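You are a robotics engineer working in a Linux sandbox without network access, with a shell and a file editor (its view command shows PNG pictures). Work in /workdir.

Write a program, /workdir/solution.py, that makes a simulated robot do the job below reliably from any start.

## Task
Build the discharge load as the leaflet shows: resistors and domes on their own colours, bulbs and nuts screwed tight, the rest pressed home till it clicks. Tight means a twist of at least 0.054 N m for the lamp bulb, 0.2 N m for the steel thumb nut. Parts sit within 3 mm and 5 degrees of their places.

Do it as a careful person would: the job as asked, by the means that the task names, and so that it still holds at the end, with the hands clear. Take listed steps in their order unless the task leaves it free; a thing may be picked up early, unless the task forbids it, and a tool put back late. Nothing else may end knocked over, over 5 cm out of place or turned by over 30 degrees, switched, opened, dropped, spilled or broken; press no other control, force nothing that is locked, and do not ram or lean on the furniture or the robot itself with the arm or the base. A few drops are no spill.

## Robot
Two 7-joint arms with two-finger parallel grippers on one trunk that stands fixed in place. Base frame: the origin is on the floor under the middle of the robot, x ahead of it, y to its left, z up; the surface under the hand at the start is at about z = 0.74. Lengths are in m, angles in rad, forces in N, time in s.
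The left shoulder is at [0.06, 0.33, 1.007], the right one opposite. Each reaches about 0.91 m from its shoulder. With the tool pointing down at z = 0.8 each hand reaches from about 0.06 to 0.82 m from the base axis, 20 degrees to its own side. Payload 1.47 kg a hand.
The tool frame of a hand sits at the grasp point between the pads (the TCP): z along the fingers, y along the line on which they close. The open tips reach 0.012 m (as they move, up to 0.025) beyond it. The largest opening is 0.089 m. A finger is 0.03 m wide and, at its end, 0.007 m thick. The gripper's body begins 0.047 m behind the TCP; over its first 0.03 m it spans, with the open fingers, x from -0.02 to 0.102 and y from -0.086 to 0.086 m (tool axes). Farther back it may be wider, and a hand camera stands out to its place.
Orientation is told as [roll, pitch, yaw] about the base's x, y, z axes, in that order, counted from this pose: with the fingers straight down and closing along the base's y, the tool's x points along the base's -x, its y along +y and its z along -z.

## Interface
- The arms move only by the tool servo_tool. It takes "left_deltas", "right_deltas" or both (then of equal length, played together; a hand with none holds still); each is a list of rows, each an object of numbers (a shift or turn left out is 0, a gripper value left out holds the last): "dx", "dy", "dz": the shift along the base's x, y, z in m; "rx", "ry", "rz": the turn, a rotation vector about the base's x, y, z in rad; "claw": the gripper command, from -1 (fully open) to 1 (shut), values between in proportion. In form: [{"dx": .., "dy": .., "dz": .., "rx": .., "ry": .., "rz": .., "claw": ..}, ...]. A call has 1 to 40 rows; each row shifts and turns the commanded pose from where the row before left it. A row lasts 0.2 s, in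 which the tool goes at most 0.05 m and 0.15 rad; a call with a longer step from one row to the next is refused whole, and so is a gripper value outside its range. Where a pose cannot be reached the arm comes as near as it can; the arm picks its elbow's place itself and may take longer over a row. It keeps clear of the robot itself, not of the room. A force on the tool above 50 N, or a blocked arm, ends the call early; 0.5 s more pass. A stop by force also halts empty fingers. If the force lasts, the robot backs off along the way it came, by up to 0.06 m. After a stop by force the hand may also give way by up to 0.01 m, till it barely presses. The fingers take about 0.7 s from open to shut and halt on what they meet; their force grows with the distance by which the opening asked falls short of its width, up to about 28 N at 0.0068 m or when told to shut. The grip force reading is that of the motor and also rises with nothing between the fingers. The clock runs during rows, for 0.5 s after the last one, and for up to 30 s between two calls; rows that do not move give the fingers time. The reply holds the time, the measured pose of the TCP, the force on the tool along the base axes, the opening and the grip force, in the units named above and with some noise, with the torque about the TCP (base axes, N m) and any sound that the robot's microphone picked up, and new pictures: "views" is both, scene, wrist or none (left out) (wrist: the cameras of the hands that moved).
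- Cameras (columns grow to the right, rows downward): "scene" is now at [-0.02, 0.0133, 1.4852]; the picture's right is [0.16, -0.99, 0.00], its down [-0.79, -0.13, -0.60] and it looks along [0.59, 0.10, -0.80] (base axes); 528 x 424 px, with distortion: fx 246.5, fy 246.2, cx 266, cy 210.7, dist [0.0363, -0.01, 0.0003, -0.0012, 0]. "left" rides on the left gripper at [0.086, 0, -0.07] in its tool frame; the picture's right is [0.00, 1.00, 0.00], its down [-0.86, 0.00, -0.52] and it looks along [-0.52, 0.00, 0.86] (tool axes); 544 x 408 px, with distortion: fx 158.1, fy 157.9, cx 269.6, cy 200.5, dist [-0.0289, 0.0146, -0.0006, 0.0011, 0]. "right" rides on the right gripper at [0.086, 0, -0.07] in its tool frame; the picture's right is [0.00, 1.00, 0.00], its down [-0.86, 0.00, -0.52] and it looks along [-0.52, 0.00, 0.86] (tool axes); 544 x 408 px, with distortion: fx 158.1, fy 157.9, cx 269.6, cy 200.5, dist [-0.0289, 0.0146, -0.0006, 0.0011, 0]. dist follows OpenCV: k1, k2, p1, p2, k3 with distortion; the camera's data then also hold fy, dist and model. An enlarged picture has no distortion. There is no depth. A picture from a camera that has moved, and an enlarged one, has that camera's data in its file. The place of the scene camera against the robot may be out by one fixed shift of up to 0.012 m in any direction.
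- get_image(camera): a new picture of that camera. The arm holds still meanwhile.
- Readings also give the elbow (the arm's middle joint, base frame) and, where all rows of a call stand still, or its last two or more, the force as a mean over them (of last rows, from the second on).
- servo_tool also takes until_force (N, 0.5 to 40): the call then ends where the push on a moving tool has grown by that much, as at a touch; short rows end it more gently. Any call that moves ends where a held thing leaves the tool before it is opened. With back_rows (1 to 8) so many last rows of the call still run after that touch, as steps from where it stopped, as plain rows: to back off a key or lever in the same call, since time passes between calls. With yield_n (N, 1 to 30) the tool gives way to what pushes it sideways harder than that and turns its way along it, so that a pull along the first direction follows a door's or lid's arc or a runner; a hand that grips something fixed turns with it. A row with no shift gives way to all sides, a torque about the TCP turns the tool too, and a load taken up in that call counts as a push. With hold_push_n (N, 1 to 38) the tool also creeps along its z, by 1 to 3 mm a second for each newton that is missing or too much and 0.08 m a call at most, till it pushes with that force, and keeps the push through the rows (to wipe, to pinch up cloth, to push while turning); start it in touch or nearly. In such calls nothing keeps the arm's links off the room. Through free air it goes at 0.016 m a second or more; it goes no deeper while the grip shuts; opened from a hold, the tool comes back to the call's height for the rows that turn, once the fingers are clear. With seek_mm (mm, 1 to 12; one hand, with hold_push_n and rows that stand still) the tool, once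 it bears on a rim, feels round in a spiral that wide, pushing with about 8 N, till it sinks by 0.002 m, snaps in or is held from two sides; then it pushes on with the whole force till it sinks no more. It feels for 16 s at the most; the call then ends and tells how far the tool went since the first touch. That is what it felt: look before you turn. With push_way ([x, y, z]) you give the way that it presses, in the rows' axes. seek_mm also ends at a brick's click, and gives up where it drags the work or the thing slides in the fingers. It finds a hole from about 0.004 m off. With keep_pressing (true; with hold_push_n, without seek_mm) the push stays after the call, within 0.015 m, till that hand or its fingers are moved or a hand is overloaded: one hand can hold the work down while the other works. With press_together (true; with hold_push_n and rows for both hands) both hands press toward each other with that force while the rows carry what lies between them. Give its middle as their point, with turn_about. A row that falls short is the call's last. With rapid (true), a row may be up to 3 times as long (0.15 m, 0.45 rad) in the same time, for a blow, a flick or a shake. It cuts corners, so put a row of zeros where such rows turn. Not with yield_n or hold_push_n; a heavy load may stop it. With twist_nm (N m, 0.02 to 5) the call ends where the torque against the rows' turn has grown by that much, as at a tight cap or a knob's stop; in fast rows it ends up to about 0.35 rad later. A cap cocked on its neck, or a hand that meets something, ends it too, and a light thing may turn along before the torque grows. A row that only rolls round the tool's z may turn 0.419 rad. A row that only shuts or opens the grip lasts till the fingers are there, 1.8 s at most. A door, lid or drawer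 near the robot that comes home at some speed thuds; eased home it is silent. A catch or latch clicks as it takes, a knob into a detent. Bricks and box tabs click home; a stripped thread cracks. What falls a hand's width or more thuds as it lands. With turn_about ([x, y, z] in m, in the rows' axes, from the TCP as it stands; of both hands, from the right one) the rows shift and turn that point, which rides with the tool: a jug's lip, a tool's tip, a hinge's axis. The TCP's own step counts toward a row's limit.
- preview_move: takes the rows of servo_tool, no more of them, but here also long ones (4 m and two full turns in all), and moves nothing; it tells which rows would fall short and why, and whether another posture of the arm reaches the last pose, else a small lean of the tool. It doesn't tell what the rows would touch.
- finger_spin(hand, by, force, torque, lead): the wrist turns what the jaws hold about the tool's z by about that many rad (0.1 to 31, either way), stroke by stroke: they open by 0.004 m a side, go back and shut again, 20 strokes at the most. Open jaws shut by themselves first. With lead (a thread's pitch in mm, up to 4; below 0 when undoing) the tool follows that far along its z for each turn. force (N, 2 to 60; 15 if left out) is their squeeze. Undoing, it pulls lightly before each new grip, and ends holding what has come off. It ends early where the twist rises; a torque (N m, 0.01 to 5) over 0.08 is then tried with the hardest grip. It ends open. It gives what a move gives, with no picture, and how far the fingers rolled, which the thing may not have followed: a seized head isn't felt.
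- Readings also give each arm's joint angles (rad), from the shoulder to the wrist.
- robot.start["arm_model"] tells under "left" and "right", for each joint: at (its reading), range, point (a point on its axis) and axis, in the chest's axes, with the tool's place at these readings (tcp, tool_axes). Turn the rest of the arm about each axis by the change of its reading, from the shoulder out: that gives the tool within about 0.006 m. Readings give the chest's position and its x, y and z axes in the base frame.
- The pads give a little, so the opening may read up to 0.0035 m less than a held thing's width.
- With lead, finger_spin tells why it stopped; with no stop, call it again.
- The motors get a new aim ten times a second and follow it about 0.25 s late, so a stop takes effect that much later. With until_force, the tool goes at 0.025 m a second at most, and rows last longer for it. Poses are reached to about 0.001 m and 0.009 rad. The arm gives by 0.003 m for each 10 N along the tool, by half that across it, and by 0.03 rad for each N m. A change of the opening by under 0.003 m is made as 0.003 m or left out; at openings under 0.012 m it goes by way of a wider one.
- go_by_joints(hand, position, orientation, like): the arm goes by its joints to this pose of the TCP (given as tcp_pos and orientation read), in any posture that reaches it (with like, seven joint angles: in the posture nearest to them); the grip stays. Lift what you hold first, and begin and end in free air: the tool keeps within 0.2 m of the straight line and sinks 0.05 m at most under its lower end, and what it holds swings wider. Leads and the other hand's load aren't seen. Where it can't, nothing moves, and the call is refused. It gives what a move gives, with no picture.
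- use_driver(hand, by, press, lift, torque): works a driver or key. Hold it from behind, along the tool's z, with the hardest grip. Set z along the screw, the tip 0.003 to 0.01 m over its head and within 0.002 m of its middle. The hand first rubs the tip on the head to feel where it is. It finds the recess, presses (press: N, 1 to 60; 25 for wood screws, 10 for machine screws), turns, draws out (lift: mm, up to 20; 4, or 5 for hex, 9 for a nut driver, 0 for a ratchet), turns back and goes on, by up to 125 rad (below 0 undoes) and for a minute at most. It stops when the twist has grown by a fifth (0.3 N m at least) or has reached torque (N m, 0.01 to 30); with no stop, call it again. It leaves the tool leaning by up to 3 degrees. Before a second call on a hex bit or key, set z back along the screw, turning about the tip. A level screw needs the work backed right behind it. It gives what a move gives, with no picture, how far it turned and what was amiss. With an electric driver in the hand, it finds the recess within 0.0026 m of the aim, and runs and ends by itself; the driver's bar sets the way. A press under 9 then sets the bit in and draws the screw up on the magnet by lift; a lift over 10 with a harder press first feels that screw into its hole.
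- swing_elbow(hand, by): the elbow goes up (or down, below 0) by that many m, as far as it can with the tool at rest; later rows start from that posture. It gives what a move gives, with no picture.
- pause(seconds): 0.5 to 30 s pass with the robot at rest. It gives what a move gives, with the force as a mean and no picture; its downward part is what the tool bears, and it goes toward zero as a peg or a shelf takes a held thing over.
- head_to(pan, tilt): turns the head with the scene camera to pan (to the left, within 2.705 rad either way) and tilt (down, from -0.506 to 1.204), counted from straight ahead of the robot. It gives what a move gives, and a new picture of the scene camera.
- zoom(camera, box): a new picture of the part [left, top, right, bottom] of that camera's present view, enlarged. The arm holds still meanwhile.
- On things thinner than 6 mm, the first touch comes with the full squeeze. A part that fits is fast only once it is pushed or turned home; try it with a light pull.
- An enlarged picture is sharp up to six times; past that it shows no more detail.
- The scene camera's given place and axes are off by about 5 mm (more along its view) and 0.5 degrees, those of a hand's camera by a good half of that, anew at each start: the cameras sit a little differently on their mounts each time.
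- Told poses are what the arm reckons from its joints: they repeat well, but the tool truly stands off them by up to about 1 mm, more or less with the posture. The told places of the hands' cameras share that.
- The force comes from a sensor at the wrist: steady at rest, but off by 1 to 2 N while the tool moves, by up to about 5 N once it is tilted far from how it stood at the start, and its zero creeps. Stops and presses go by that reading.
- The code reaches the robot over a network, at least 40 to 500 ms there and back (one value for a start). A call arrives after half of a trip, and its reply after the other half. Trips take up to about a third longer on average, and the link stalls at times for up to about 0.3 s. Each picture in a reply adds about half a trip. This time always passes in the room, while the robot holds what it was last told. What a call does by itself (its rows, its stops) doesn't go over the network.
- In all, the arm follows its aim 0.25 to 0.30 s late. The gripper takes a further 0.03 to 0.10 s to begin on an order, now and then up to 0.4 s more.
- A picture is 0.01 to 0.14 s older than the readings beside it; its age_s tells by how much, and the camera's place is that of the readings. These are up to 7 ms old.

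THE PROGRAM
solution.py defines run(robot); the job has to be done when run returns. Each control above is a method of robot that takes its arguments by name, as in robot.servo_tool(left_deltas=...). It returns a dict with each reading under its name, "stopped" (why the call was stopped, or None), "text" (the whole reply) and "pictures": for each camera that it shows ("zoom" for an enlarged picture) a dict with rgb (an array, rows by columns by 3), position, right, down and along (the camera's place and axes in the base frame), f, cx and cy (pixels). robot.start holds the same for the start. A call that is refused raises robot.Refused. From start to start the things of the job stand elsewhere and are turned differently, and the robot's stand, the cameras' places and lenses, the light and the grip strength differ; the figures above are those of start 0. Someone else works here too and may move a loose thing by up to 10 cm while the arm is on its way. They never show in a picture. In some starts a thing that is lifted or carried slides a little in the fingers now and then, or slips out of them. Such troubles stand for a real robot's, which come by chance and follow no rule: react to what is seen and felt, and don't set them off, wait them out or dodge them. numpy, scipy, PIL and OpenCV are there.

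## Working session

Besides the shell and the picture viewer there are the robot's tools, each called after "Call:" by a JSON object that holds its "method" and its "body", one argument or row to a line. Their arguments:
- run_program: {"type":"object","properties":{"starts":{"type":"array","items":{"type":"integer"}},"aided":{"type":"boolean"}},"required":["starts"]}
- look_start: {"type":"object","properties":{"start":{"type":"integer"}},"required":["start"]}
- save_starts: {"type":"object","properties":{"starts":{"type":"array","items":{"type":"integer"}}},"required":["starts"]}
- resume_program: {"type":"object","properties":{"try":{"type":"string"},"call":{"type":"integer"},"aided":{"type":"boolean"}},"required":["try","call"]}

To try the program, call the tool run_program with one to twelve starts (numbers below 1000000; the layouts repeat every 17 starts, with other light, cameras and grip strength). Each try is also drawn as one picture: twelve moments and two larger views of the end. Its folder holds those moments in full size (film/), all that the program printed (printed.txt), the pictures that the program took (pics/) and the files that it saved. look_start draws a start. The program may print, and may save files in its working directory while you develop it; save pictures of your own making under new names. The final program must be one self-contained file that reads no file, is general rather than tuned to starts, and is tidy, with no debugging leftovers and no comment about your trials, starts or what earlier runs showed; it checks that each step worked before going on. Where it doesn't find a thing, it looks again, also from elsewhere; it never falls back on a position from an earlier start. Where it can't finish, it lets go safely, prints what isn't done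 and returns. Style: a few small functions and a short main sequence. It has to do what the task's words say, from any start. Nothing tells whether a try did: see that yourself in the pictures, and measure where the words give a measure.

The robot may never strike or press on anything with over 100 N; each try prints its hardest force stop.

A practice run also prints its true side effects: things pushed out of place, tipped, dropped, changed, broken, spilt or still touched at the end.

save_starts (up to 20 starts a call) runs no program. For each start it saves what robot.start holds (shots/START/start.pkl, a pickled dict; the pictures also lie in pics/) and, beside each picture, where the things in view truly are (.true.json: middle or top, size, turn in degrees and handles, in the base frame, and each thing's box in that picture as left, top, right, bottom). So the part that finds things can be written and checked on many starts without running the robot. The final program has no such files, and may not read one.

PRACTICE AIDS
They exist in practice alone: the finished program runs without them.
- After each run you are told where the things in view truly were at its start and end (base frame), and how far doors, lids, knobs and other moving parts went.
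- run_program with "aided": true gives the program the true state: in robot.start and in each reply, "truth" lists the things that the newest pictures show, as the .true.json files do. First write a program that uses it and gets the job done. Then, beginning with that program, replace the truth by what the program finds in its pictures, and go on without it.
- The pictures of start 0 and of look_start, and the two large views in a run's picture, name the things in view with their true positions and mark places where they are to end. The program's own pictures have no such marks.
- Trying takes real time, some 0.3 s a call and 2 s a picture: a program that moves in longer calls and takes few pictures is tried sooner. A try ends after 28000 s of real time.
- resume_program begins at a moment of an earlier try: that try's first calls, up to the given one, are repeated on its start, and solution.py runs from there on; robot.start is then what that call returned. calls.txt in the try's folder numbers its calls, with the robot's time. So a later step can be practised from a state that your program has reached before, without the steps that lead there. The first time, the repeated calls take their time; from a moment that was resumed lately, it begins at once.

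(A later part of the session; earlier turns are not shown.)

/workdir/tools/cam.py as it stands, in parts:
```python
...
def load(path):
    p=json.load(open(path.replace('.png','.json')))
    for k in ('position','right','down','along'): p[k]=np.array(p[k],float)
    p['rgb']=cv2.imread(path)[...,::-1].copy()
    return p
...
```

```bash
cd /workdir && cat exp/dev.py exp/e4.py tools/mk.sh tools/ed.py tools/fake.py tools/lib.py tools/track.py tools/mont.py tmp/pl.py tools/ba.py; ls tmp; ls runs/009_start17 | head -80
```

```text
import pickle, time, traceback, base64, zlib, os
LOG = []
def p6(T): return np.r_[T[:3,3]*1000,Rotation.from_matrix(T[:3,:3]).as_rotvec()/DEG].round(1)
def note(*a):
    with open('notes.txt', 'a') as f: print(f'[{len(LOG)}]', *[round(float(x),4) if isinstance(x,float) else x for x in a], file=f)
def show(views, items, k=1):
    ims=[]
    for view in views:
        im=np.ascontiguousarray(np.clip(view.rgb*(0.6+0.4*view.open[...,None]),0,255).astype(np.uint8)[...,::-1])
        for shape,pose in items:
            p,n=view.outline(shape,pose)
            for a in view.project(apply(pose,p)): cv2.circle(im,(int(a[0]*16),int(a[1]*16)),8,(255,0,255),-1,cv2.LINE_AA,4)
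        ims.append(im)
    cv2.imwrite(f'v{len(LOG):04d}.jpg',np.hstack(ims),[1,92])
def desc(p):
    if p.hand is None: return 'NONE'
    return ('' if p.to_seat else 'STAGE ')+f'{p.cost:.1f} {p.hand.name[0]} w{p.pinch.width*1000:.0f} tilt {angle(p.pick.tool[:3,2],-Z)/DEG*np.sign(p.pick.tool[2,0]+1e-6):.0f}/{angle(p.place.tool[:3,2],-Z)/DEG*np.sign(p.place.tool[2,0]+1e-6):.0f} hold {p6(inverse(p.pick.tool)@p.pick.part)[:3].round()}'
def save(b):
    st=dict(mat=b.mat,sc=b.scene_correction,things=[{k:v for k,v in t.__dict__.items() if k in ('pose','fixed','done')} for t in b.things],hands=[(h.mount,h.correction,h.lens,h.load and b.things.index(h.load),h.hold) for h in b.hands])
    pickle.dump(st,open(f'state{len(LOG):04d}.pkl','wb'))
def restore(b,text):
    st=pickle.loads(zlib.decompress(base64.b64decode(text))); b.mat=st['mat']; b.scene_correction=st['sc']
    for t,d in zip(b.things,st['things']): t.__dict__.update(d)
    for h,(h.mount,h.correction,h.lens,l,h.hold) in zip(b.hands,st['hands']): h.load=l and b.things[l]
np.set_printoptions(precision=4, suppress=True, linewidth=200)
class Logged:
    def __init__(self, robot):
        self.r = robot; self.start = robot.start; self.Refused = robot.Refused
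    def __getattr__(self, name):
        def call(**kw):
            t = time.time()
            try: r = getattr(self.r, name)(**kw)
            except self.Refused as e:
                LOG.append((name, kw, {}, time.time() - t)); note('REFUSED', name, str(e)[:300]); raise
            s = {k: v for k, v in r.items() if k != 'pictures'}
            s['pictures'] = {c: {k: v for k, v in p.items() if k != 'rgb'} for c, p in r.get('pictures', {}).items()}
            LOG.append((name, kw, s, time.time() - t))
            if r.get('stopped'): note('stopped:', name, r['stopped'][:200])
            return r
        return call
def run(robot):
    t = time.time()
    try: main(Logged(robot))
    except Exception: note(traceback.format_exc()); print(traceback.format_exc()[-600:])
    finally:
        note('real time', time.time() - t, 'in calls', sum(l[3] for l in LOG))
        pickle.dump((robot.start, LOG), open('log.pkl', 'wb'))

def inhand(bench, hand, part):
    seat = bench.board.pose @ part.seat
    view = hand.look(((hand.pose @ hand.hold)[:3, 3] + seat[:3,3])/2, part.shape.radius + 0.035)
    tool = hand.pose
    values, shares = fit_edges(lambda v: [(view, part.shape, tool @ nudged(hand.hold, v))], [2*MM,1*MM,2*MM,2*DEG,5*DEG,2*DEG], (4,3,*FINE))
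    hand.hold = nudged(hand.hold, values)
    view.screens = [(part.shape, tool @ hand.hold)] + [(p.shape, p.pose) for p in bench.parts if p.fixed]
    board, share = fit_pose([view], BOARD, bench.board.pose, [1*MM]*3+[0.2*DEG]*3, FINE)
    note('inhand', p6(nudge(values)), shares, 'board', p6(inverse(seat) @ board @ part.seat), share)
    show([view], [(part.shape, tool @ hand.hold), (BOARD, board)])
    return board @ inverse(bench.board.pose)

ENTRY = {'resistor':12,'fuse':10,'bulb':16,'relay':13,'plug':17,'dome':52,'cover':27,'bridge':20,'nut':16,'fan':8,'guard':7}
def main(robot):
    b = Bench(robot)
    if STATE: restore(b, STATE)
    else: b.get_ready(); save(b)
    for t in b.things[:8]: note(t.name, None if t.pose is None else p6(t.pose))
    for part in [b.parts[k] for k in (3,7,8,10,12,13,14,16,17,4)]:
      for tries in range(3):
        if part.fixed: break
        seat = b.board.pose @ part.seat
        if part.pose is None: b.take_stock(b.overview(), *b.mat, MM)
        try: plan = pick(b, part, lambda hands: choose_plan(b, part, hands)); hand = plan.hand
        except Trouble as e:
            note('TROUBLE', e)
            for h in b.hands: h.load=None
            continue
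        b.travel(hand, plan.place.tool, plan.place.posture)
        target = plan.place.part
        def where(tag, r): note(tag, p6(shift(*-target[:3,3]) @ hand.pose @ hand.hold @ inverse(target) @ shift(*target[:3,3])), hand.force, hand.torque, hand.width, '|', {k:v for k,v in r.items() if k not in robot.start and k!='pictures' and 'allow' not in k and 'stopped' not in k and 'mean' not in k})
        if plan.to_seat:
            entry = ENTRY[part.name.split()[-1]]*MM
            for k in range(2):
                target = inhand(b, hand, part) @ plan.place.part
                hand.glide(shift(z=entry+0.006) @ target @ inverse(hand.hold), 0.01)
            save(b)
        where('touch', hand.glide(shift(z=-0.002) @ target @ inverse(hand.hold), 0.002, until_force=4))
        if not part.thread and plan.to_seat:
            r=hand.play([{}]*10, hold_push_n=36, push_way=[0,0,-1], seek_mm=3); where('seek', r)
            inhand(b, hand, part)
        hand.grip(plan.pinch.width + 2*GAP); hand.load=None; part.pose=hand.pose @ hand.hold; part.fixed=plan.to_seat
        hand.glide(b.clear_over(hand, hand.pose, b.terrain()), 0.01)
        v=hand.look(target[:3,3], part.shape.radius+0.02); show([v],[(part.shape,part.pose)]); save(b)
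        if part.thread and plan.to_seat:
            w = plan.pinch.width
            z = part.pose[2,3] + (0.002 if part.shape is BULB else -0.004) + tip_reach(w)
            tool = shift(*target[:2,3], z) @ turn(Z*np.arctan2(*(target[:3,3]-hand.arm.shoulder)[1::-1])) @ OUTWARD
            hand.grip(w+0.016); b.travel(hand, tool); hand.glide(tool, 0.005, until_force=5); hand.hold = inverse(hand.pose) @ part.pose
            for k in range(8):
                r = hand.note(robot.finger_spin(hand=hand.name, by=31, force=15, torque=part.thread.torque, lead=part.thread.pitch)); where('spin', r)
                if r['stopped']: break
            hand.glide(b.clear_over(hand, hand.pose, b.terrain()), 0.01); part.pose=seat
            v=hand.look(target[:3,3], part.shape.radius+0.02); show([v],[(part.shape,part.pose)]); save(b)
    b.overview()
#!/bin/bash
# tools/mk.sh exp/file.py [state.pkl]
cd /workdir; cat src/*.py exp/dev.py $1 > solution.py
if [ -n "$2" ]; then python -c "
import base64,zlib,sys
print('STATE =',base64.b64encode(zlib.compress(open('$2','rb').read())))" >> solution.py; else echo "STATE = None" >> solution.py; fi
python -c "import ast;ast.parse(open('solution.py').read())"
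def ed(name,*pairs):
    import glob
    f=glob.glob(f'/workdir/src/*{name}*.py')[0] if '/' not in name else name; s=open(f).read()
    for a,b in zip(pairs[::2],pairs[1::2]):
        if isinstance(a,tuple):
            i=s.index(a[0]); j=s.index(a[1],i) if a[1] else len(s); s=s[:i]+b+s[j:]
        else:
            assert s.count(a)==1,(s.count(a),a); s=s.replace(a,b)
    open(f,'w').write(s)
exec(open('/workdir/tools/lib.py').read())
import json
class R:
    def __init__(s,i): s.start=pickle.load(open(f'/workdir/shots/{i}/start.pkl','rb'))
    def get_image(s,camera): return s.start
def truth(i): return json.load(open(f'/workdir/shots/{i%17}/pics/000_scene.true.json'))['things']
def match(th,tr):
    w=th.name.split(); c=[np.array(t['centre']) for t in tr if t['name'].endswith(w[-1]) and w[0] in t['name']]
    return min(c,key=lambda c:np.linalg.norm(c[:2]-th.pose[:2,3])) if c and th.pose is not None else None
def bench(i):
    b=Bench(R(i)); b.mat,poses=pickle.load(open(f'/workdir/tmp/lay{i}.pkl','rb')); tr=truth(i)
    for t,p in zip(b.things,poses): t.pose=p
    P=[(t.pose[:2,3],match(t,tr)[:2]) for t in b.parts if match(t,tr) is not None and 'bridge' not in t.name]
    A=np.linalg.lstsq(np.array([[*a,1] for a,_ in P]),np.array([c for _,c in P]),rcond=None)[0]
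    for t in b.things:
        if t.pose is None: continue
        t.pose=t.levelled(t.pose); m=match(t,tr)
        t.pose[:2,3]=np.r_[t.pose[:2,3],1]@A
        if m is not None and np.linalg.norm(m[:2]-t.pose[:2,3])<0.04: t.pose[:3,3]=m
    b.mat[1,1]=(np.r_[0.55,b.mat[1,1],1]@A)[1]
    for h in b.hands: h.pose=PARKED[h.name]
    for h in b.hands*2: h.posture=b.posture_for(h,h.pose,b.terrain())[1]
    return b
import sys,glob,pickle,time
sys.path.insert(0,'/workdir/tools')
for f in sorted(glob.glob('/workdir/src/*.py')): exec(compile(open(f).read(),f,'exec'))
exec(open('/workdir/exp/dev.py').read())
note=lambda *a: None
from cam import load
from mont import mont
np.set_printoptions(precision=2,suppress=True,linewidth=200)
def draw(view,items,k=2,crop=None):
    im=cv2.resize(np.clip(view.rgb,0,255).astype(np.uint8)[...,::-1],None,fx=k,fy=k,interpolation=cv2.INTER_CUBIC); allp=[]
    for shape,pose in items:
        p,n=view.outline(shape,pose); uv=(view.project(apply(pose,p))+0.5)*k-0.5; allp.append(uv)
        for a in uv: cv2.circle(im,(int(a[0]*16),int(a[1]*16)),12,(255,0,255),-1,cv2.LINE_AA,4)
    if crop:
        a=np.concatenate(allp); c=(a.min(0)+a.max(0))/2 if len(a) else view.size*k/2
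        im=cv2.getRectSubPix(im,crop,(float(round(c[0])),float(round(c[1]))))
    return im
def vf(f):
    p=load(f); return view_of(p,camera_pose(p))
def pv(run,n): return vf(glob.glob(f'/workdir/runs/{run}/pics/{n:03d}_*.png')[0])
def p6(T): return np.r_[T[:3,3]*1000,Rotation.from_matrix(T[:3,:3]).as_rotvec()/DEG]
exec(open('/workdir/tools/lib.py').read())
s,L=pickle.load(open(f'/workdir/runs/{sys.argv[1]}/log.pkl','rb')); lo,hi=int(sys.argv[2]),int(sys.argv[3])
cmd={}; h='left'
def pose(p,o): return shift(*p)@turn(Rotation.from_euler('xyz',o).as_rotvec())@DOWN
for i,(n,kw,r,t) in enumerate(L,1):
    if not r or n=='zoom' or 'left_tcp_pos' not in r: continue
    mv=np.zeros(3)
    if n=='go_by_joints': h=kw['hand']; cmd[h]=pose(kw['position'],kw['orientation'])
    if n=='servo_tool':
        h='left' if 'left_deltas' in kw else 'right'
        for row in kw[h+'_deltas']:
            d=np.array([row.get(k,0) for k in ('dx','dy','dz','rx','ry','rz')],float); mv+=d[:3]
            if h in cmd: cmd[h]=nudged(cmd[h],d)
    m=pose(r[h+'_tcp_pos'],r[h+'_orientation'])
    if h not in cmd or r.get('stopped') or 'hold_push_n' in kw or n=='finger_spin': cmd[h]=m
    if lo<=i<=hi: print(i,n[:5],h[0],f"{r['time_s']:.1f}",(mv*1000).round(),'err',((m-cmd[h])[:3,3]*1000).round(1),(turn_between(cmd[h],m)/DEG).round(1),np.round(r[h+'_joint angles'],2),r[h+'_ft_force'],(r.get('stopped') or '')[:20],f'{t:.1f}s')
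import sys, os, cv2, numpy as np
def mont(files, out, cols=2, scale=1.0):
    if os.path.exists(out): os.remove(out)
    ims=[cv2.imread(f) if isinstance(f,str) else np.ascontiguousarray(f) for f in files]
    ims=[cv2.resize(i,None,fx=scale,fy=scale,interpolation=cv2.INTER_CUBIC if scale>1 else cv2.INTER_AREA) for i in ims]
    for f,i in zip(files,ims):
        if isinstance(f,str): cv2.putText(i,os.path.basename(f)[:-4],(3,12),0,0.42,(0,255,255),1)
    h=max(i.shape[0] for i in ims); w=max(i.shape[1] for i in ims)
    rows=(len(ims)+cols-1)//cols
    M=np.zeros((rows*h,cols*w,3),np.uint8)
    for k,i in enumerate(ims):
        M[(k//cols)*h:(k//cols)*h+i.shape[0],(k%cols)*w:(k%cols)*w+i.shape[1]]=i
    cv2.imwrite(out,M)
if __name__=='__main__':
    mont(sys.argv[4:],sys.argv[1],int(sys.argv[2]),float(sys.argv[3]))
exec(open('/workdir/tools/fake.py').read())
for i in map(int,sys.argv[1:]):
    b=bench(i); out=[]; t0=time.time()
    for part in b.parts:
        t=time.time(); seat=b.board.pose@part.seat
        try: p=choose_plan(b,part,b.hands)
        except Trouble: p=NO_PLAN
        if p.cost>6: print(i,part.name,part.pose[:3,3],desc(p),f'{time.time()-t:.0f}s',*([p.pick.posture.round(1)] if p.hand else []),flush=True)
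        part.pose=seat
    print(i,'total',round(time.time()-t0))
from lib import *
class PShape(Shape):
    @staticmethod
    def edge_samples(hull, step):
        rows=[]
        for face,(corners,others) in enumerate(zip(hull.simplices,hull.neighbors)):
            for k,other in enumerate(others):
                first,second=hull.equations[[face,other],:3]; ia,ib=np.delete(corners,k); a,b=hull.points[[ia,ib]]; L=np.linalg.norm(b-a)
                if other>face and first@second<0.9999 and L>0.3*MM:
                    c=int(np.ceil(L/step)); rows+=[[*(a+(b-a)*(i+.5)/c),*(b-a)/L,*first,*second,ia,ib,(i+.5)/c] for i in range(c)]
        return np.array(rows)
class P(dict):
    __getattr__=dict.__getitem__
def ba(build,params,sight,spread,reaches,step=2,pspread=3):
    """sight(values)->[(view,pose)]"""
    params=P(params); keys=list(params); spread=np.asarray(spread,float); x=np.zeros(len(spread)); p0=np.array([params[k] for k in keys],float); dp=np.zeros(len(keys))
    for reach in reaches:
        params=P(zip(keys,p0+dp*pspread)); sol=build(params); S=PShape(sol,step)
        V=np.concatenate([s[1] for s in sol])*MM; first=np.cumsum([0]+[len(s[1]) for s in sol])
        dV=[np.concatenate([s[1] for s in build(P({**params,k:params[k]+1e-3*pspread}))])*MM-V for k in keys]
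        varied=[sight((x+1e-3*e)*spread) for e in np.eye(len(x))]
        J=[];G=[];W=[];sh=[]
        for k,(v,T) in enumerate(sight(x*spread)):
            e=S.outline(apply(inverse(T),v.eye)); e=e[v.shows(apply(T,e[:,:3]))]; pts=e[:,:3]
            if len(e)<5: continue
            px=v.project(apply(T,pts)); nr=unit(v.project(apply(T,pts+e[:,3:6]*1e-4))-px)[:,::-1]*(1,-1)
            scale=v.focal*MM/np.linalg.norm(apply(T,pts.mean(0))-v.eye); w=max(reach*scale,2); gap,clear=v.find_edges(px,nr,w)
            o=first[e[:,-1].astype(int)]; ia=o+e[:,12].astype(int); ib=o+e[:,13].astype(int); t=e[:,14:15]
            mv=[v.project(apply(u[k][1],pts))-px for u in varied]+[v.project(apply(T,pts+d[ia]*(1-t)+d[ib]*t))-px for d in dV]
            J.append((np.array(mv)*nr).sum(2).T*1e3/w); G.append(gap/w); W.append(clear); sh.append(np.mean(clear*np.exp(-(gap/max(.6*scale,1.2))**2)))
        J,G,W=map(np.concatenate,(J,G,W)); c=np.zeros(J.shape[1])
        for tol in (.8,.5,.35,.35):
            tr=W/(1+((G-J@c)/tol)**2)**2; c=np.linalg.solve(J.T*tr@J+np.eye(len(c)),J.T@(tr*G)-np.r_[x,dp])
        x=x+c[:len(x)]; dp=dp+c[len(x):]
    params=P(zip(keys,p0+dp*pspread))
    print(' '.join(f'{k}={v:.2f}' for k,v in params.items())); print('shares',np.array(sh))
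    return params,x*spread
a.png
b.png
board.pkl
crop.py
det.py
det0.png
det1.png
det10.png
det11.png
det12.png
det13.png
det14.png
det15.png
det16.png
det2.png
det3.png
det4.png
det5.png
det6.png
det7.png
det8.png
det9.png
e.py
lay0.pkl
lay1.pkl
lay10.pkl
lay11.pkl
lay12.pkl
lay13.pkl
lay14.pkl
lay15.pkl
lay16.pkl
lay2.pkl
lay3.pkl
lay4.pkl
lay5.pkl
lay6.pkl
lay7.pkl
lay8.pkl
lay9.pkl
m.py
m1.py
o.py
pal.pkl
pal.py
pl.py
t.py
calls.txt
film
film.png
log.pkl
notes.txt
pics
printed.txt
solution.py
state0061.pkl
state0090.pkl
state0095.pkl
state0104.pkl
state0130.pkl
state0138.pkl
state0167.pkl
state0175.pkl
state0204.pkl
state0212.pkl
state0240.pkl
state0248.pkl
state0276.pkl
state0284.pkl
state0327.pkl
state0335.pkl
state0366.pkl
state0395.pkl
state0400.pkl
state0409.pkl
v0075.jpg
v0086.jpg
v0089.jpg
v0095.jpg
v0104.jpg
v0118.jpg
v0126.jpg
v0129.jpg
v0134.jpg
v0138.jpg
v0150.jpg
v0163.jpg
v0166.jpg
v0171.jpg
v0175.jpg
v0189.jpg
v0200.jpg
v0203.jpg
v0208.jpg
v0212.jpg
v0226.jpg
v0236.jpg
v0239.jpg
v0244.jpg
v0248.jpg
v0262.jpg
v0272.jpg
v0275.jpg
v0280.jpg
v0284.jpg
v0298.jpg
v0303.jpg
v0308.jpg
v0313.jpg
v0323.jpg
v0326.jpg
v0331.jpg
v0335.jpg
v0349.jpg
v0366.jpg
v0380.jpg
v0391.jpg
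v0394.jpg
v0400.jpg
v0409.jpg
```

View /workdir/start0/pics/000_scene.png

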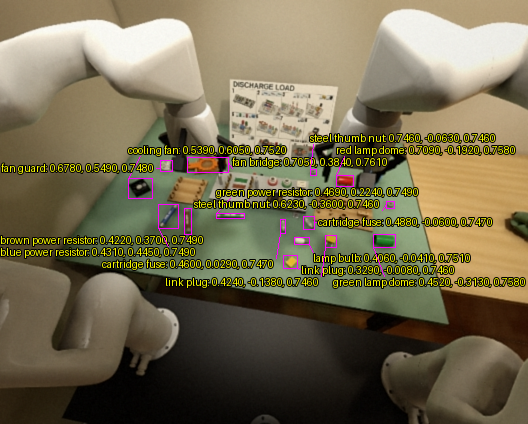

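View /workdir/runs/009_start17/film.png

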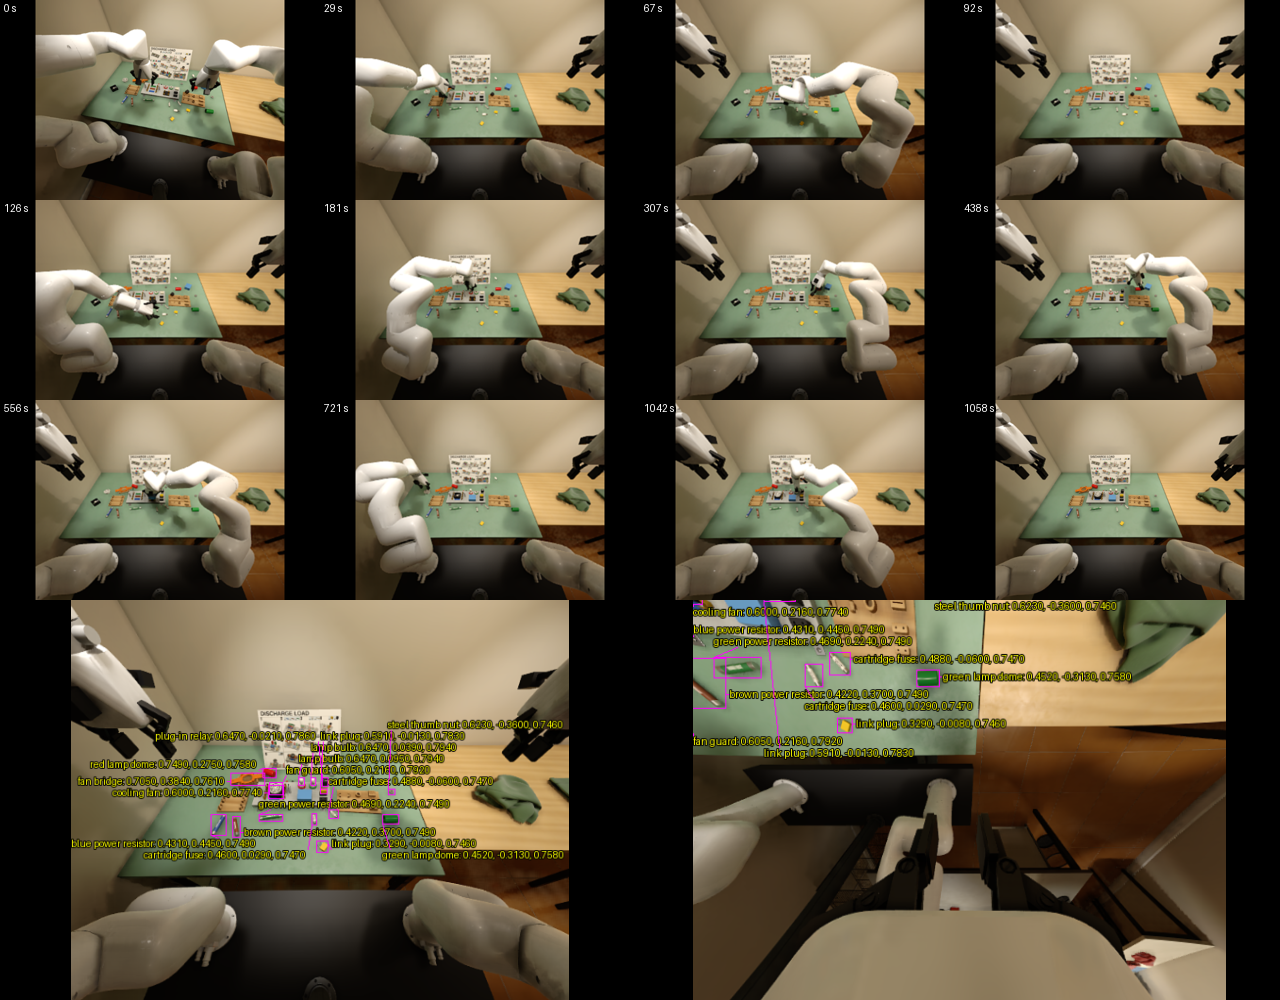

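```bash
cd /workdir && cut -c1-260 runs/009_start17/notes.txt | grep -v "^\[[0-9]*\] \(plan\|crossing\|board seen\)" | head -120; python - <<'E'
import json
d=json.load(open('shots/0/pics/000_scene.true.json'))
print(d.keys())
for t in d['things']: print(t)
for k in d:
    if k!='things': print(k, d[k])
E
```

```text
[31] aligned [601.9 136.9 738.5   0.    0.1  -0.3] [ 2.8 -1.9  0.4 -0.1 -0.1  0.1] 0.221
[51] aligned [602.8 136.5 741.    0.1   0.1  -0.2] [ 0.7 -0.6 -3.9 -0.4 -0.3  0.2] 0.2455
[53] aligned [602.8 136.5 741.    0.1   0.1  -0.2] [ 1.6 -3.9 10.6  0.1  0.3  0.1] 0.1084
[61] board [602.8 136.5 741.    0.1   0.1  -0.2]
[61] leaflet [830.1  99.5 790.    0.    0.    2. ]
[61] large rack [ 563. -186.  740.    0.    0.   -4.]
[61] small rack [565.3 419.6 740.    0.3   0.1  -0.2]
[61] green resistor [470.4 224.1 749.    0.    0.    8. ]
[61] brown resistor [423.7 370.8 749.    0.6   1.  113. ]
[61] blue resistor [434.6 446.6 749.    0.    0.   80. ]
[61] bulb [407.8 -41.5 751.  -70.8  68.3  70.8]
[75] refined bulb [405.  -42.3 751.2 -71.6  68.3  71.5] [0.78 0.76]
[78] at grasp [-0.4 -0.2  0.1 -0.1 -0.1 -0. ] [ 0.103  0.757  0.204  2.265 -1.361 -0.75   0.124] [ 0.0833  0.7858  0.2207  2.2682 -1.3379 -0.7461  0.0757]
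[80] width 0.0219 0.022
[86] inhand [ 0.3 -0.7  0.2  0.3  1.6 -0.3] [0.658] board [-0.6  0.6 -2.   0.1 -0.2 -0. ] 0.6432
[89] inhand [ 0.3 -0.1 -0.1 -0.2  0.1  0.1] [0.5683] board [-0.7  0.4 -2.2  0.1 -0.1 -0.1] 0.6056
[91] stopped: servo_tool stopped in row 8 (left hand): the force on the tool changed by as much as was asked; the commanded pose now lies on the row's line, as far along as the tool got
[91] touch [ 0.4  1.  12.8 -0.  -0.3 -0.1] [-2.2 -0.8 -1.2] [ 0.02 -0.25  0.2 ] 0.0219 | {}
[101] stopped: finger_spin the twist at the wrist rose to the torque asked for
[101] spin [   0.2    0.2    5.7    0.1    0.1 -116.6] [ 0.  -0.1  0.1] [ 0.01  0.   -0.01] 0.0324 | {'fingers rolled': 17.942, 'strokes': 8}
[118] refined relay [ 626.7 -117.8  763.    85.3   33.9   34.5] [0.34 0.68 0.68 0.41 0.69 0.35 0.31 0.68 0.21 0.41 0.34 0.79 0.79 0.42 0.79 0.37 0.76 0.79 0.2  0.42]
[121] at grasp [-0.1 -0.1  0.5  0.2 -0.1 -0. ] [0.065 0.962 0.173 1.173 0.309 1.318 0.867] [0.1433 0.9479 0.0599 1.1971 0.4006 1.3155 0.8257]
[123] width 0.0279 0.0277
[126] inhand [-0.8 -0.1  1.6 -0.4 -1.9  0.2] [0.8024] board [ 0.1 -0.3 -0.2  0.  -0.1 -0. ] 0.6914
[129] inhand [-0.2 -0.3  0.3 -0.1 -0.   0. ] [0.8191] board [ 0.3 -0.2  0.1 -0.  -0.1  0. ] 0.6918
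[131] stopped: servo_tool stopped in row 10 (right hand): the force on the tool changed by as much as was asked; the commanded pose now lies on the row's line, as far along as the tool got
[131] touch [ 0.1  0.6  6.5  0.2  0.  -0.1] [ 0.   0.9 -0.3] [-0.01 -0.06 -0.04] 0.0279 | {}
[132] stopped: servo_tool stopped in row 10 (right hand): it sank and bears again, or is held from two sides; the commanded pose is now the measured one
[132] seek [ 0.1  0.6 -2.5  9.   0.  -0.5] [-0.6  0.8  1.3] [ 0.04 -0.14 -0.07] 0.0279 | {'the right tool went since the first touch': [-0.0002, -0.0034, -0.0108]}
[134] inhand [ 1.4  0.2 -1.6  0.4 -4.8 -0.1] [0.8179] board [-0.  -0.  -0.1  0.  -0.1 -0. ] 0.6785
[150] refined link plug [ 424.1 -138.2  746.9   10.9   90.5  -12.1] [0.65 0.61 0.6  0.63 0.62 0.26 0.68 0.66 0.28 0.25]
[153] at grasp [ 0.1  0.7  0.4  0.1 -0.2  0.1] [0.105 0.623 0.202 1.817 0.22  1.309 0.445] [0.1889 0.6294 0.1154 1.8382 0.2687 1.2799 0.4057]
[155] width 0.0321 0.0316
[158] REFUSED go_by_joints it found no way there; nothing moved
[163] inhand [ 0.3  0.  -1.4  0.4  1.5 -0.4] [0.8976] board [-0.2  0.2  0.3  0.   0.   0. ] 0.7564
[166] inhand [ 0.2 -0.1 -0.2 -0.   0.1  0. ] [0.8965] board [0.  0.3 0.2 0.  0.  0. ] 0.7676
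[168] stopped: servo_tool stopped in row 9 (right hand): the force on the tool changed by as much as was asked; the commanded pose now lies on the row's line, as far along as the tool got
[168] touch [-0.  -0.  12.5 -0.2 -0.4 -0. ] [-0.2  0.8 -0.7] [-0.07 -0.16 -0.09] 0.0321 | {}
[169] stopped: servo_tool stopped in row 10 (right hand): it sank and bears again, or is held from two sides; the commanded pose is now the measured one
[169] seek [  1.6   0.2  -0.9   0.3 -10.9  -0.3] [ 0.2  1.  -0.5] [-0.15 -0.06 -0.06] 0.0321 | {'the right tool went since the first touch': [-0.0019, 0.0003, -0.0176], 'heard': 'snap'}
[171] inhand [-0.1  0.1 -2.4  0.3 -6.9 -0.3] [0.9238] board [-0.   0.3  0.3 -0.   0.1 -0. ] 0.7196
[189] refined red dome [ 709.1 -190.5  760.4  -59.6   78.3   83. ] [0.67 0.68 0.66 0.67 0.62 0.61 0.62 0.7  0.7  0.71]
[192] at grasp [-0.7 -0.1 -0.3 -0.   0.1  0.2] [ 0.431  1.094 -0.12   0.948 -0.347  1.292 -1.082] [ 0.3953  1.0875 -0.0571  0.9578 -0.4074  1.294  -1.0643]
[194] width 0.0369 0.0363
[200] inhand [-0.6 -0.3  0.2  0.  -0.3  0.1] [0.7567] board [-0.8  0.   0.2 -0.   0.   0.1] 0.6417
[203] inhand [-0.3 -0.2  0.4  0.  -0.5  0.1] [0.7495] board [-0.7  0.1  0.2 -0.   0.   0.1] 0.6191
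[205] stopped: servo_tool stopped in row 6 (right hand): the force on the tool changed by as much as was asked; the commanded pose now lies on the row's line, as far along as the tool got
[205] touch [ 0.8  0.6 52.8 -0.2  0.1  0. ] [0.  0.5 0.2] [ 0.   -0.1  -0.07] 0.0369 | {}
[206] seek [-1.7  4.7 52.3  0.4 -0.9  0.4] [-1.  -1.4  7.9] [ 0.   -0.16 -0.08] 0.0369 | {'the right tool went since the first touch': [-0.0019, 0.0038, -0.0003]}
[208] inhand [ 0.3  0.3 -0.1 -0.  -0.  -0.1] [0.7763] board [-0.7  0.1  0.3  0.   0.   0.1] 0.6083
[226] refined fuse cover [ 745.3 -303.4  756.8   -0.1    0.5   60.3] [0.9  0.86]
[229] at grasp [ 0.5  0.4  0.4  0.2  0.2 -0.2] [-0.105  0.881  0.119  1.328  0.187  0.829 -1.21 ] [-0.0605  0.9006  0.0568  1.3321  0.25    0.8067 -1.2443]
[231] width 0.0672 0.066
[236] inhand [-0.1 -0.   0.9 -0.3 -0.3 -0.2] [0.9231] board [-0.  -0.  -0.1  0.  -0.  -0. ] 0.6506
[239] inhand [-0.1  0.2 -0.2 -0.1  0.  -0.2] [0.9127] board [-0.  -0.1 -0.   0.  -0.1  0. ] 0.6673
[241] touch [ 0.   0.2  0.5 -0.   0.   0.1] [-0.9  0.   2.8] [-0.07  0.06 -0.01] 0.0669 | {}
[242] stopped: servo_tool stopped in row 10 (right hand): it sank and bears again, or is held from two sides; the commanded pose is now the measured one
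[242] seek [ 0.2  0.3 -2.   0.3 -1.4 -0.2] [-0.2  1.2  0.5] [-0.25 -0.16 -0.05] 0.0672 | {'the right tool went since the first touch': [-0.0005, -0.0002, -0.0025], 'heard': 'snap'}
[244] inhand [-0.1 -0.1 -1.5 -0.7 -2.2 -0.1] [0.8859] board [-0.1  0.2  0.4 -0.  -0.1 -0. ] 0.7081
[248] TROUBLE no grasp reaches it
[248] TROUBLE no grasp reaches it
[248] TROUBLE no grasp reaches it
[248] TROUBLE no grasp reaches it
[248] TROUBLE no grasp reaches it
[248] TROUBLE no grasp reaches it
[262] refined fan [538.4 605.4 751.1  -0.   -0.1  48.8] [0.69 0.65 0.65 0.46 0.65 0.43 0.64 0.55 0.3  0.46]
[265] at grasp [ 0.8  0.  -0.2 -0.1  0.1  0.2] [-0.466  0.552 -0.059  1.899  0.056  0.691 -1.281] [-0.4216  0.5651 -0.1081  1.9016  0.0931  0.6774 -1.3043]
[267] width 0.06 0.06
[272] inhand [-0.6 -0.1  0.1 -0.  -0.2  0.5] [0.5842] board [-1.1  1.2 -2.2 -0.2 -0.   0. ] 0.6545
[275] inhand [-0.  -0.1  0.2 -0.1  0.  -0. ] [0.6] board [-1.   1.  -2.2 -0.2 -0.   0. ] 0.6424
[277] touch [ 0.3 -0.1 -2.8 -0.3 -0.1  0.2] [ 0.1  0.2 -0.6] [-0.02 -0.01 -0.01] 0.06 | {}
[278] seek [ -1.8  -1.4 -49.8  -0.   -0.4  -1.3] [-0.6 -1.6  8.9] [0.2  0.11 0.02] 0.06 | {'the left tool went since the first touch': [-0.003, -0.0014, -0.0003]}
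[280] inhand [ 0.4  0.5 -0.8  0.5  1.8  0.7] [0.3856] board [-1.1  0.8 -2.6 -0.2 -0.1  0. ] 0.6345
[298] refined fan guard [677.3 549.4 746.4  -0.1   0.4   7.4] [0.88 0.85]
[303] refined fan guard [677.4 549.4 746.5  -0.2  -0.4   1.1] [0.89 0.85]
[308] refined fan guard [677.4 549.4 746.5  -0.7  -0.1   7.3] [0.87 0.83]
[313] refined fan guard [677.4 549.4 746.6   0.3  -0.2   1.1] [0.9  0.86]
[316] at grasp [ 0.2  0.2 -0.3  0.2 -0.  -0.1] [-0.229  0.894 -0.161  1.316  0.145  0.941  0.129] [-0.2851  0.8796 -0.0782  1.3461  0.0704  0.9139  0.1657]
[318] width 0.0585 0.059
[323] inhand [-2.7 -0.3  0.6 -0.8 -3.2 -0.1] [0.4042] board [-0.8  1.  -2.2 -0.2 -0.   0. ] 0.6264
[326] inhand [-1.4  0.2  1.1  0.4 -0.8  0. ] [0.439] board [-0.9  1.  -2.3 -0.2 -0.   0. ] 0.6321
[328] touch [-0.  -0.2 -2.7  0.1  0.2  0. ] [-0.3  0.   0. ] [ 0.01 -0.05  0.  ] 0.0585 | {}
[329] seek [ -0.4  -4.3 -48.6  -0.3  -0.2  -1.1] [ 1.  -0.9  7.4] [-0.25  0.08  0.06] 0.0585 | {'the left tool went since the first touch': [-0.0018, -0.0041, -0.0002]}
[331] inhand [-0.6 -0.   0.7  0.6 -0.3  0.1] [0.4516] board [-0.9  1.1 -2.5 -0.2 -0.1  0. ] 0.6319
[349] refined bulb [ 890.1 -184.9  752.   -17.    87.9   17.3] [0.78 0.75]
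[352] at grasp [-0.6 -0.4 -0.2 -0.2  0.  -0. ] [ 0.241  1.388 -0.227  0.654  0.642  0.501  2.559] [ 0.2008  1.3691 -0.099   0.7084  0.4881  0.4407  2.5957]
[354] width 0.0219 0.022
[356] REFUSED go_by_joints it found no way there; nothing moved
[358] REFUSED go_by_joints it found no way there; nothing moved
[362] stopped: servo_tool stopped in row 19 (right hand): the force on the tool changed by as much as was asked; the commanded pose now lies on the row's line, as far along as the tool got
[362] touch [ 0.3  0.6  1.2 -0.1  0.3  0.1] [-0.7  0.8  0.6] [-0.11 -0.09  0.08] 0.0219 | {}
[380] refined bulb [351.6  99.3 750.5  68.8  70.  -69. ] [0.82 0.76]
[383] at grasp [-0.1  0.3 -1.1 -0.1 -0.1 -0.1] [ 0.253  0.735  0.248  2.344 -1.15  -0.735  0.002] [ 0.2882  0.7673  0.2142  2.3286 -1.1321 -0.7621 -0.0143]
[385] width 0.0216 0.022
[391] inhand [ 0.6  0.5 -1.4 -0.2  0.7  0.2] [0.7268] board [-0.1  0.6  0.   0.  -0.   0. ] 0.556
[394] inhand [ 0.4 -0.3 -0.3  0.2 -0.3 -0.1] [0.7081] board [ 0.3 -0.2  0.6 -0.  -0.1  0. ] 0.4942
[396] stopped: servo_tool stopped in row 8 (right hand): the force on the tool changed by as much as was asked; the commanded pose now lies on the row's line, as far along as the tool got
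[396] touch [ 0.6 -0.5 12.1  0.1 -0.1 -0.2] [-0.5  0.6 -0.1] [-0.09 -0.02 -0.03] 0.0216 | {}
[406] stopped: finger_spin the twist at the wrist rose to the torque asked for
[406] spin [  -1.    -0.5    4.1    0.1   -0.3 -112.9] [-0.2  0.7  0.3] [-0.09 -0.03  0.01] 0.0324 | {'fingers rolled': 17.767, 'strokes': 8}
[419] real time 801.3069 in calls 616.9811
dict_keys(['time_s', 'things'])
{'name': 'fan bridge', 'centre': [0.705, 0.384, 0.761], 'size': [0.168, 0.068, 0.011], 'yaw': -73.0, 'tilt': 0, 'foot_top_z': [0.756, 0.767], 'box': [187, 157, 228, 172]}
{'name': 'green power resistor', 'centre': [0.469, 0.224, 0.749], 'size': [0.1, 0.018, 0.018], 'yaw': 99.0, 'tilt': 0, 'foot_top_z': [0.74, 0.758], 'box': [216, 213, 244, 218]}
{'name': 'brown power resistor', 'centre': [0.422, 0.37, 0.749], 'size': [0.1, 0.018, 0.018], 'yaw': 23.0, 'tilt': 0, 'foot_top_z': [0.74, 0.758], 'box': [184, 208, 191, 234]}
{'name': 'blue power resistor', 'centre': [0.431, 0.445, 0.749], 'size': [0.1, 0.018, 0.018], 'yaw': 170.0, 'tilt': 0, 'foot_top_z': [0.74, 0.758], 'box': [158, 204, 178, 228]}
{'name': 'cooling fan', 'centre': [0.539, 0.605, 0.752], 'size': [0.06, 0.06, 0.025], 'yaw': -41.0, 'tilt': 0, 'foot_top_z': [0.74, 0.765], 'box': [128, 178, 152, 198]}
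{'name': 'fan guard', 'centre': [0.678, 0.549, 0.748], 'size': [0.059, 0.059, 0.016], 'yaw': 71.0, 'tilt': 0, 'foot_top_z': [0.74, 0.756], 'box': [160, 160, 172, 171]}
{'name': 'cartridge fuse', 'centre': [0.46, 0.029, 0.747], 'size': [0.051, 0.014, 0.014], 'yaw': -170.0, 'tilt': 0, 'foot_top_z': [0.74, 0.754], 'box': [280, 219, 285, 233]}
{'name': 'lamp bulb', 'centre': [0.406, -0.041, 0.751], 'size': [0.022, 0.022, 0.052], 'yaw': -87.0, 'tilt': 90, 'foot_top_z': [0.74, 0.762], 'box': [294, 237, 309, 244]}
{'name': 'red lamp dome', 'centre': [0.709, -0.192, 0.758], 'size': [0.037, 0.037, 0.058], 'yaw': -90.0, 'tilt': 90, 'foot_top_z': [0.74, 0.777], 'box': [336, 175, 353, 186]}
{'name': 'link plug', 'centre': [0.329, -0.008, 0.746], 'size': [0.032, 0.013, 0.04], 'yaw': -34.0, 'tilt': 90, 'foot_top_z': [0.74, 0.753], 'box': [283, 255, 297, 268]}
{'name': 'steel thumb nut', 'centre': [0.746, -0.063, 0.746], 'size': [0.025, 0.025, 0.013], 'yaw': -144.0, 'tilt': 0, 'foot_top_z': [0.74, 0.753], 'box': [310, 169, 316, 175]}
{'name': 'cartridge fuse', 'centre': [0.488, -0.06, 0.747], 'size': [0.051, 0.014, 0.014], 'yaw': 38.0, 'tilt': 0, 'foot_top_z': [0.74, 0.754], 'box': [303, 216, 314, 229]}
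{'name': 'lamp bulb', 'centre': [0.891, -0.185, 0.751], 'size': [0.022, 0.022, 0.052], 'yaw': -157.0, 'tilt': 90, 'foot_top_z': [0.74, 0.762]}
{'name': 'green lamp dome', 'centre': [0.452, -0.313, 0.758], 'size': [0.037, 0.037, 0.058], 'yaw': -88.0, 'tilt': 90, 'foot_top_z': [0.74, 0.777], 'box': [373, 234, 395, 247]}
{'name': 'link plug', 'centre': [0.424, -0.138, 0.746], 'size': [0.032, 0.013, 0.04], 'yaw': 75.0, 'tilt': 90, 'foot_top_z': [0.74, 0.753], 'box': [325, 235, 336, 247]}
{'name': 'steel thumb nut', 'centre': [0.623, -0.36, 0.746], 'size': [0.025, 0.025, 0.013], 'yaw': -1.0, 'tilt': 0, 'foot_top_z': [0.74, 0.753], 'box': [386, 201, 394, 208]}
time_s 0.0
```

```bash
cd /workdir && R=runs/009_start17 && python tools/mont.py tmp/a.png 1 1 $R/v0313.jpg $R/v0262.jpg $R/v0189.jpg && python tools/mont.py tmp/b.png 3 1 $R/v0323.jpg $R/v0272.jpg $R/v0200.jpg; ls $R/pics | tr '\n' ' ' | head -c 1500; head -5 $R/calls.txt
```

```text
000_left.json 000_left.png 000_right.json 000_right.png 000_scene.json 000_scene.png 001_left.json 001_left.png 002_right.json 002_right.png 007_scene.json 007_scene.png 008_zoom.json 008_zoom.png 009_zoom.json 009_zoom.png 010_zoom.json 010_zoom.png 011_zoom.json 011_zoom.png 012_zoom.json 012_zoom.png 013_zoom.json 013_zoom.png 014_zoom.json 014_zoom.png 019_zoom.json 019_zoom.png 024_zoom.json 024_zoom.png 028_zoom.json 028_zoom.png 032_zoom.json 032_zoom.png 037_zoom.json 037_zoom.png 045_zoom.json 045_zoom.png 050_zoom.json 050_zoom.png 054_zoom.json 054_zoom.png 058_zoom.json 058_zoom.png 063_zoom.json 063_zoom.png 067_scene.json 067_scene.png 068_zoom.json 068_zoom.png 069_zoom.json 069_zoom.png 070_zoom.json 070_zoom.png 071_zoom.json 071_zoom.png 072_zoom.json 072_zoom.png 073_zoom.json 073_zoom.png 074_zoom.json 074_zoom.png 083_zoom.json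 083_zoom.png 085_zoom.json 085_zoom.png 089_zoom.json 089_zoom.png 092_zoom.json 092_zoom.png 105_zoom.json 105_zoom.png 108_zoom.json 108_zoom.png 115_zoom.json 115_zoom.png 127_zoom.json 127_zoom.png 135_zoom.json 135_zoom.png 137_zoom.json 137_zoom.png 141_zoom.json 141_zoom.png 143_zoom.json 143_zoom.png 152_zoom.json 152_zoom.png 155_zoom.json 155_zoom.png 162_zoom.json 162_zoom.png 166_zoom.json 166_zoom.png 172_zoom.json 172_zoom.png 174_zoom.json 174_zoom.png 177_zoom.json 177_zoom.png 179_zoom.json 179_zoom.png 193_zoom.json 193_zoom.png 196_zoom.json 196_zoom.png 202_zoom.json 202_zoom.png 206_zoom.json 206_zoom.png 214_z1 0.3 s get_image
2 1.0 s get_image
3 5.5 s go_by_joints
4 7.9 s go_by_joints
5 10.4 s go_by_joints
```

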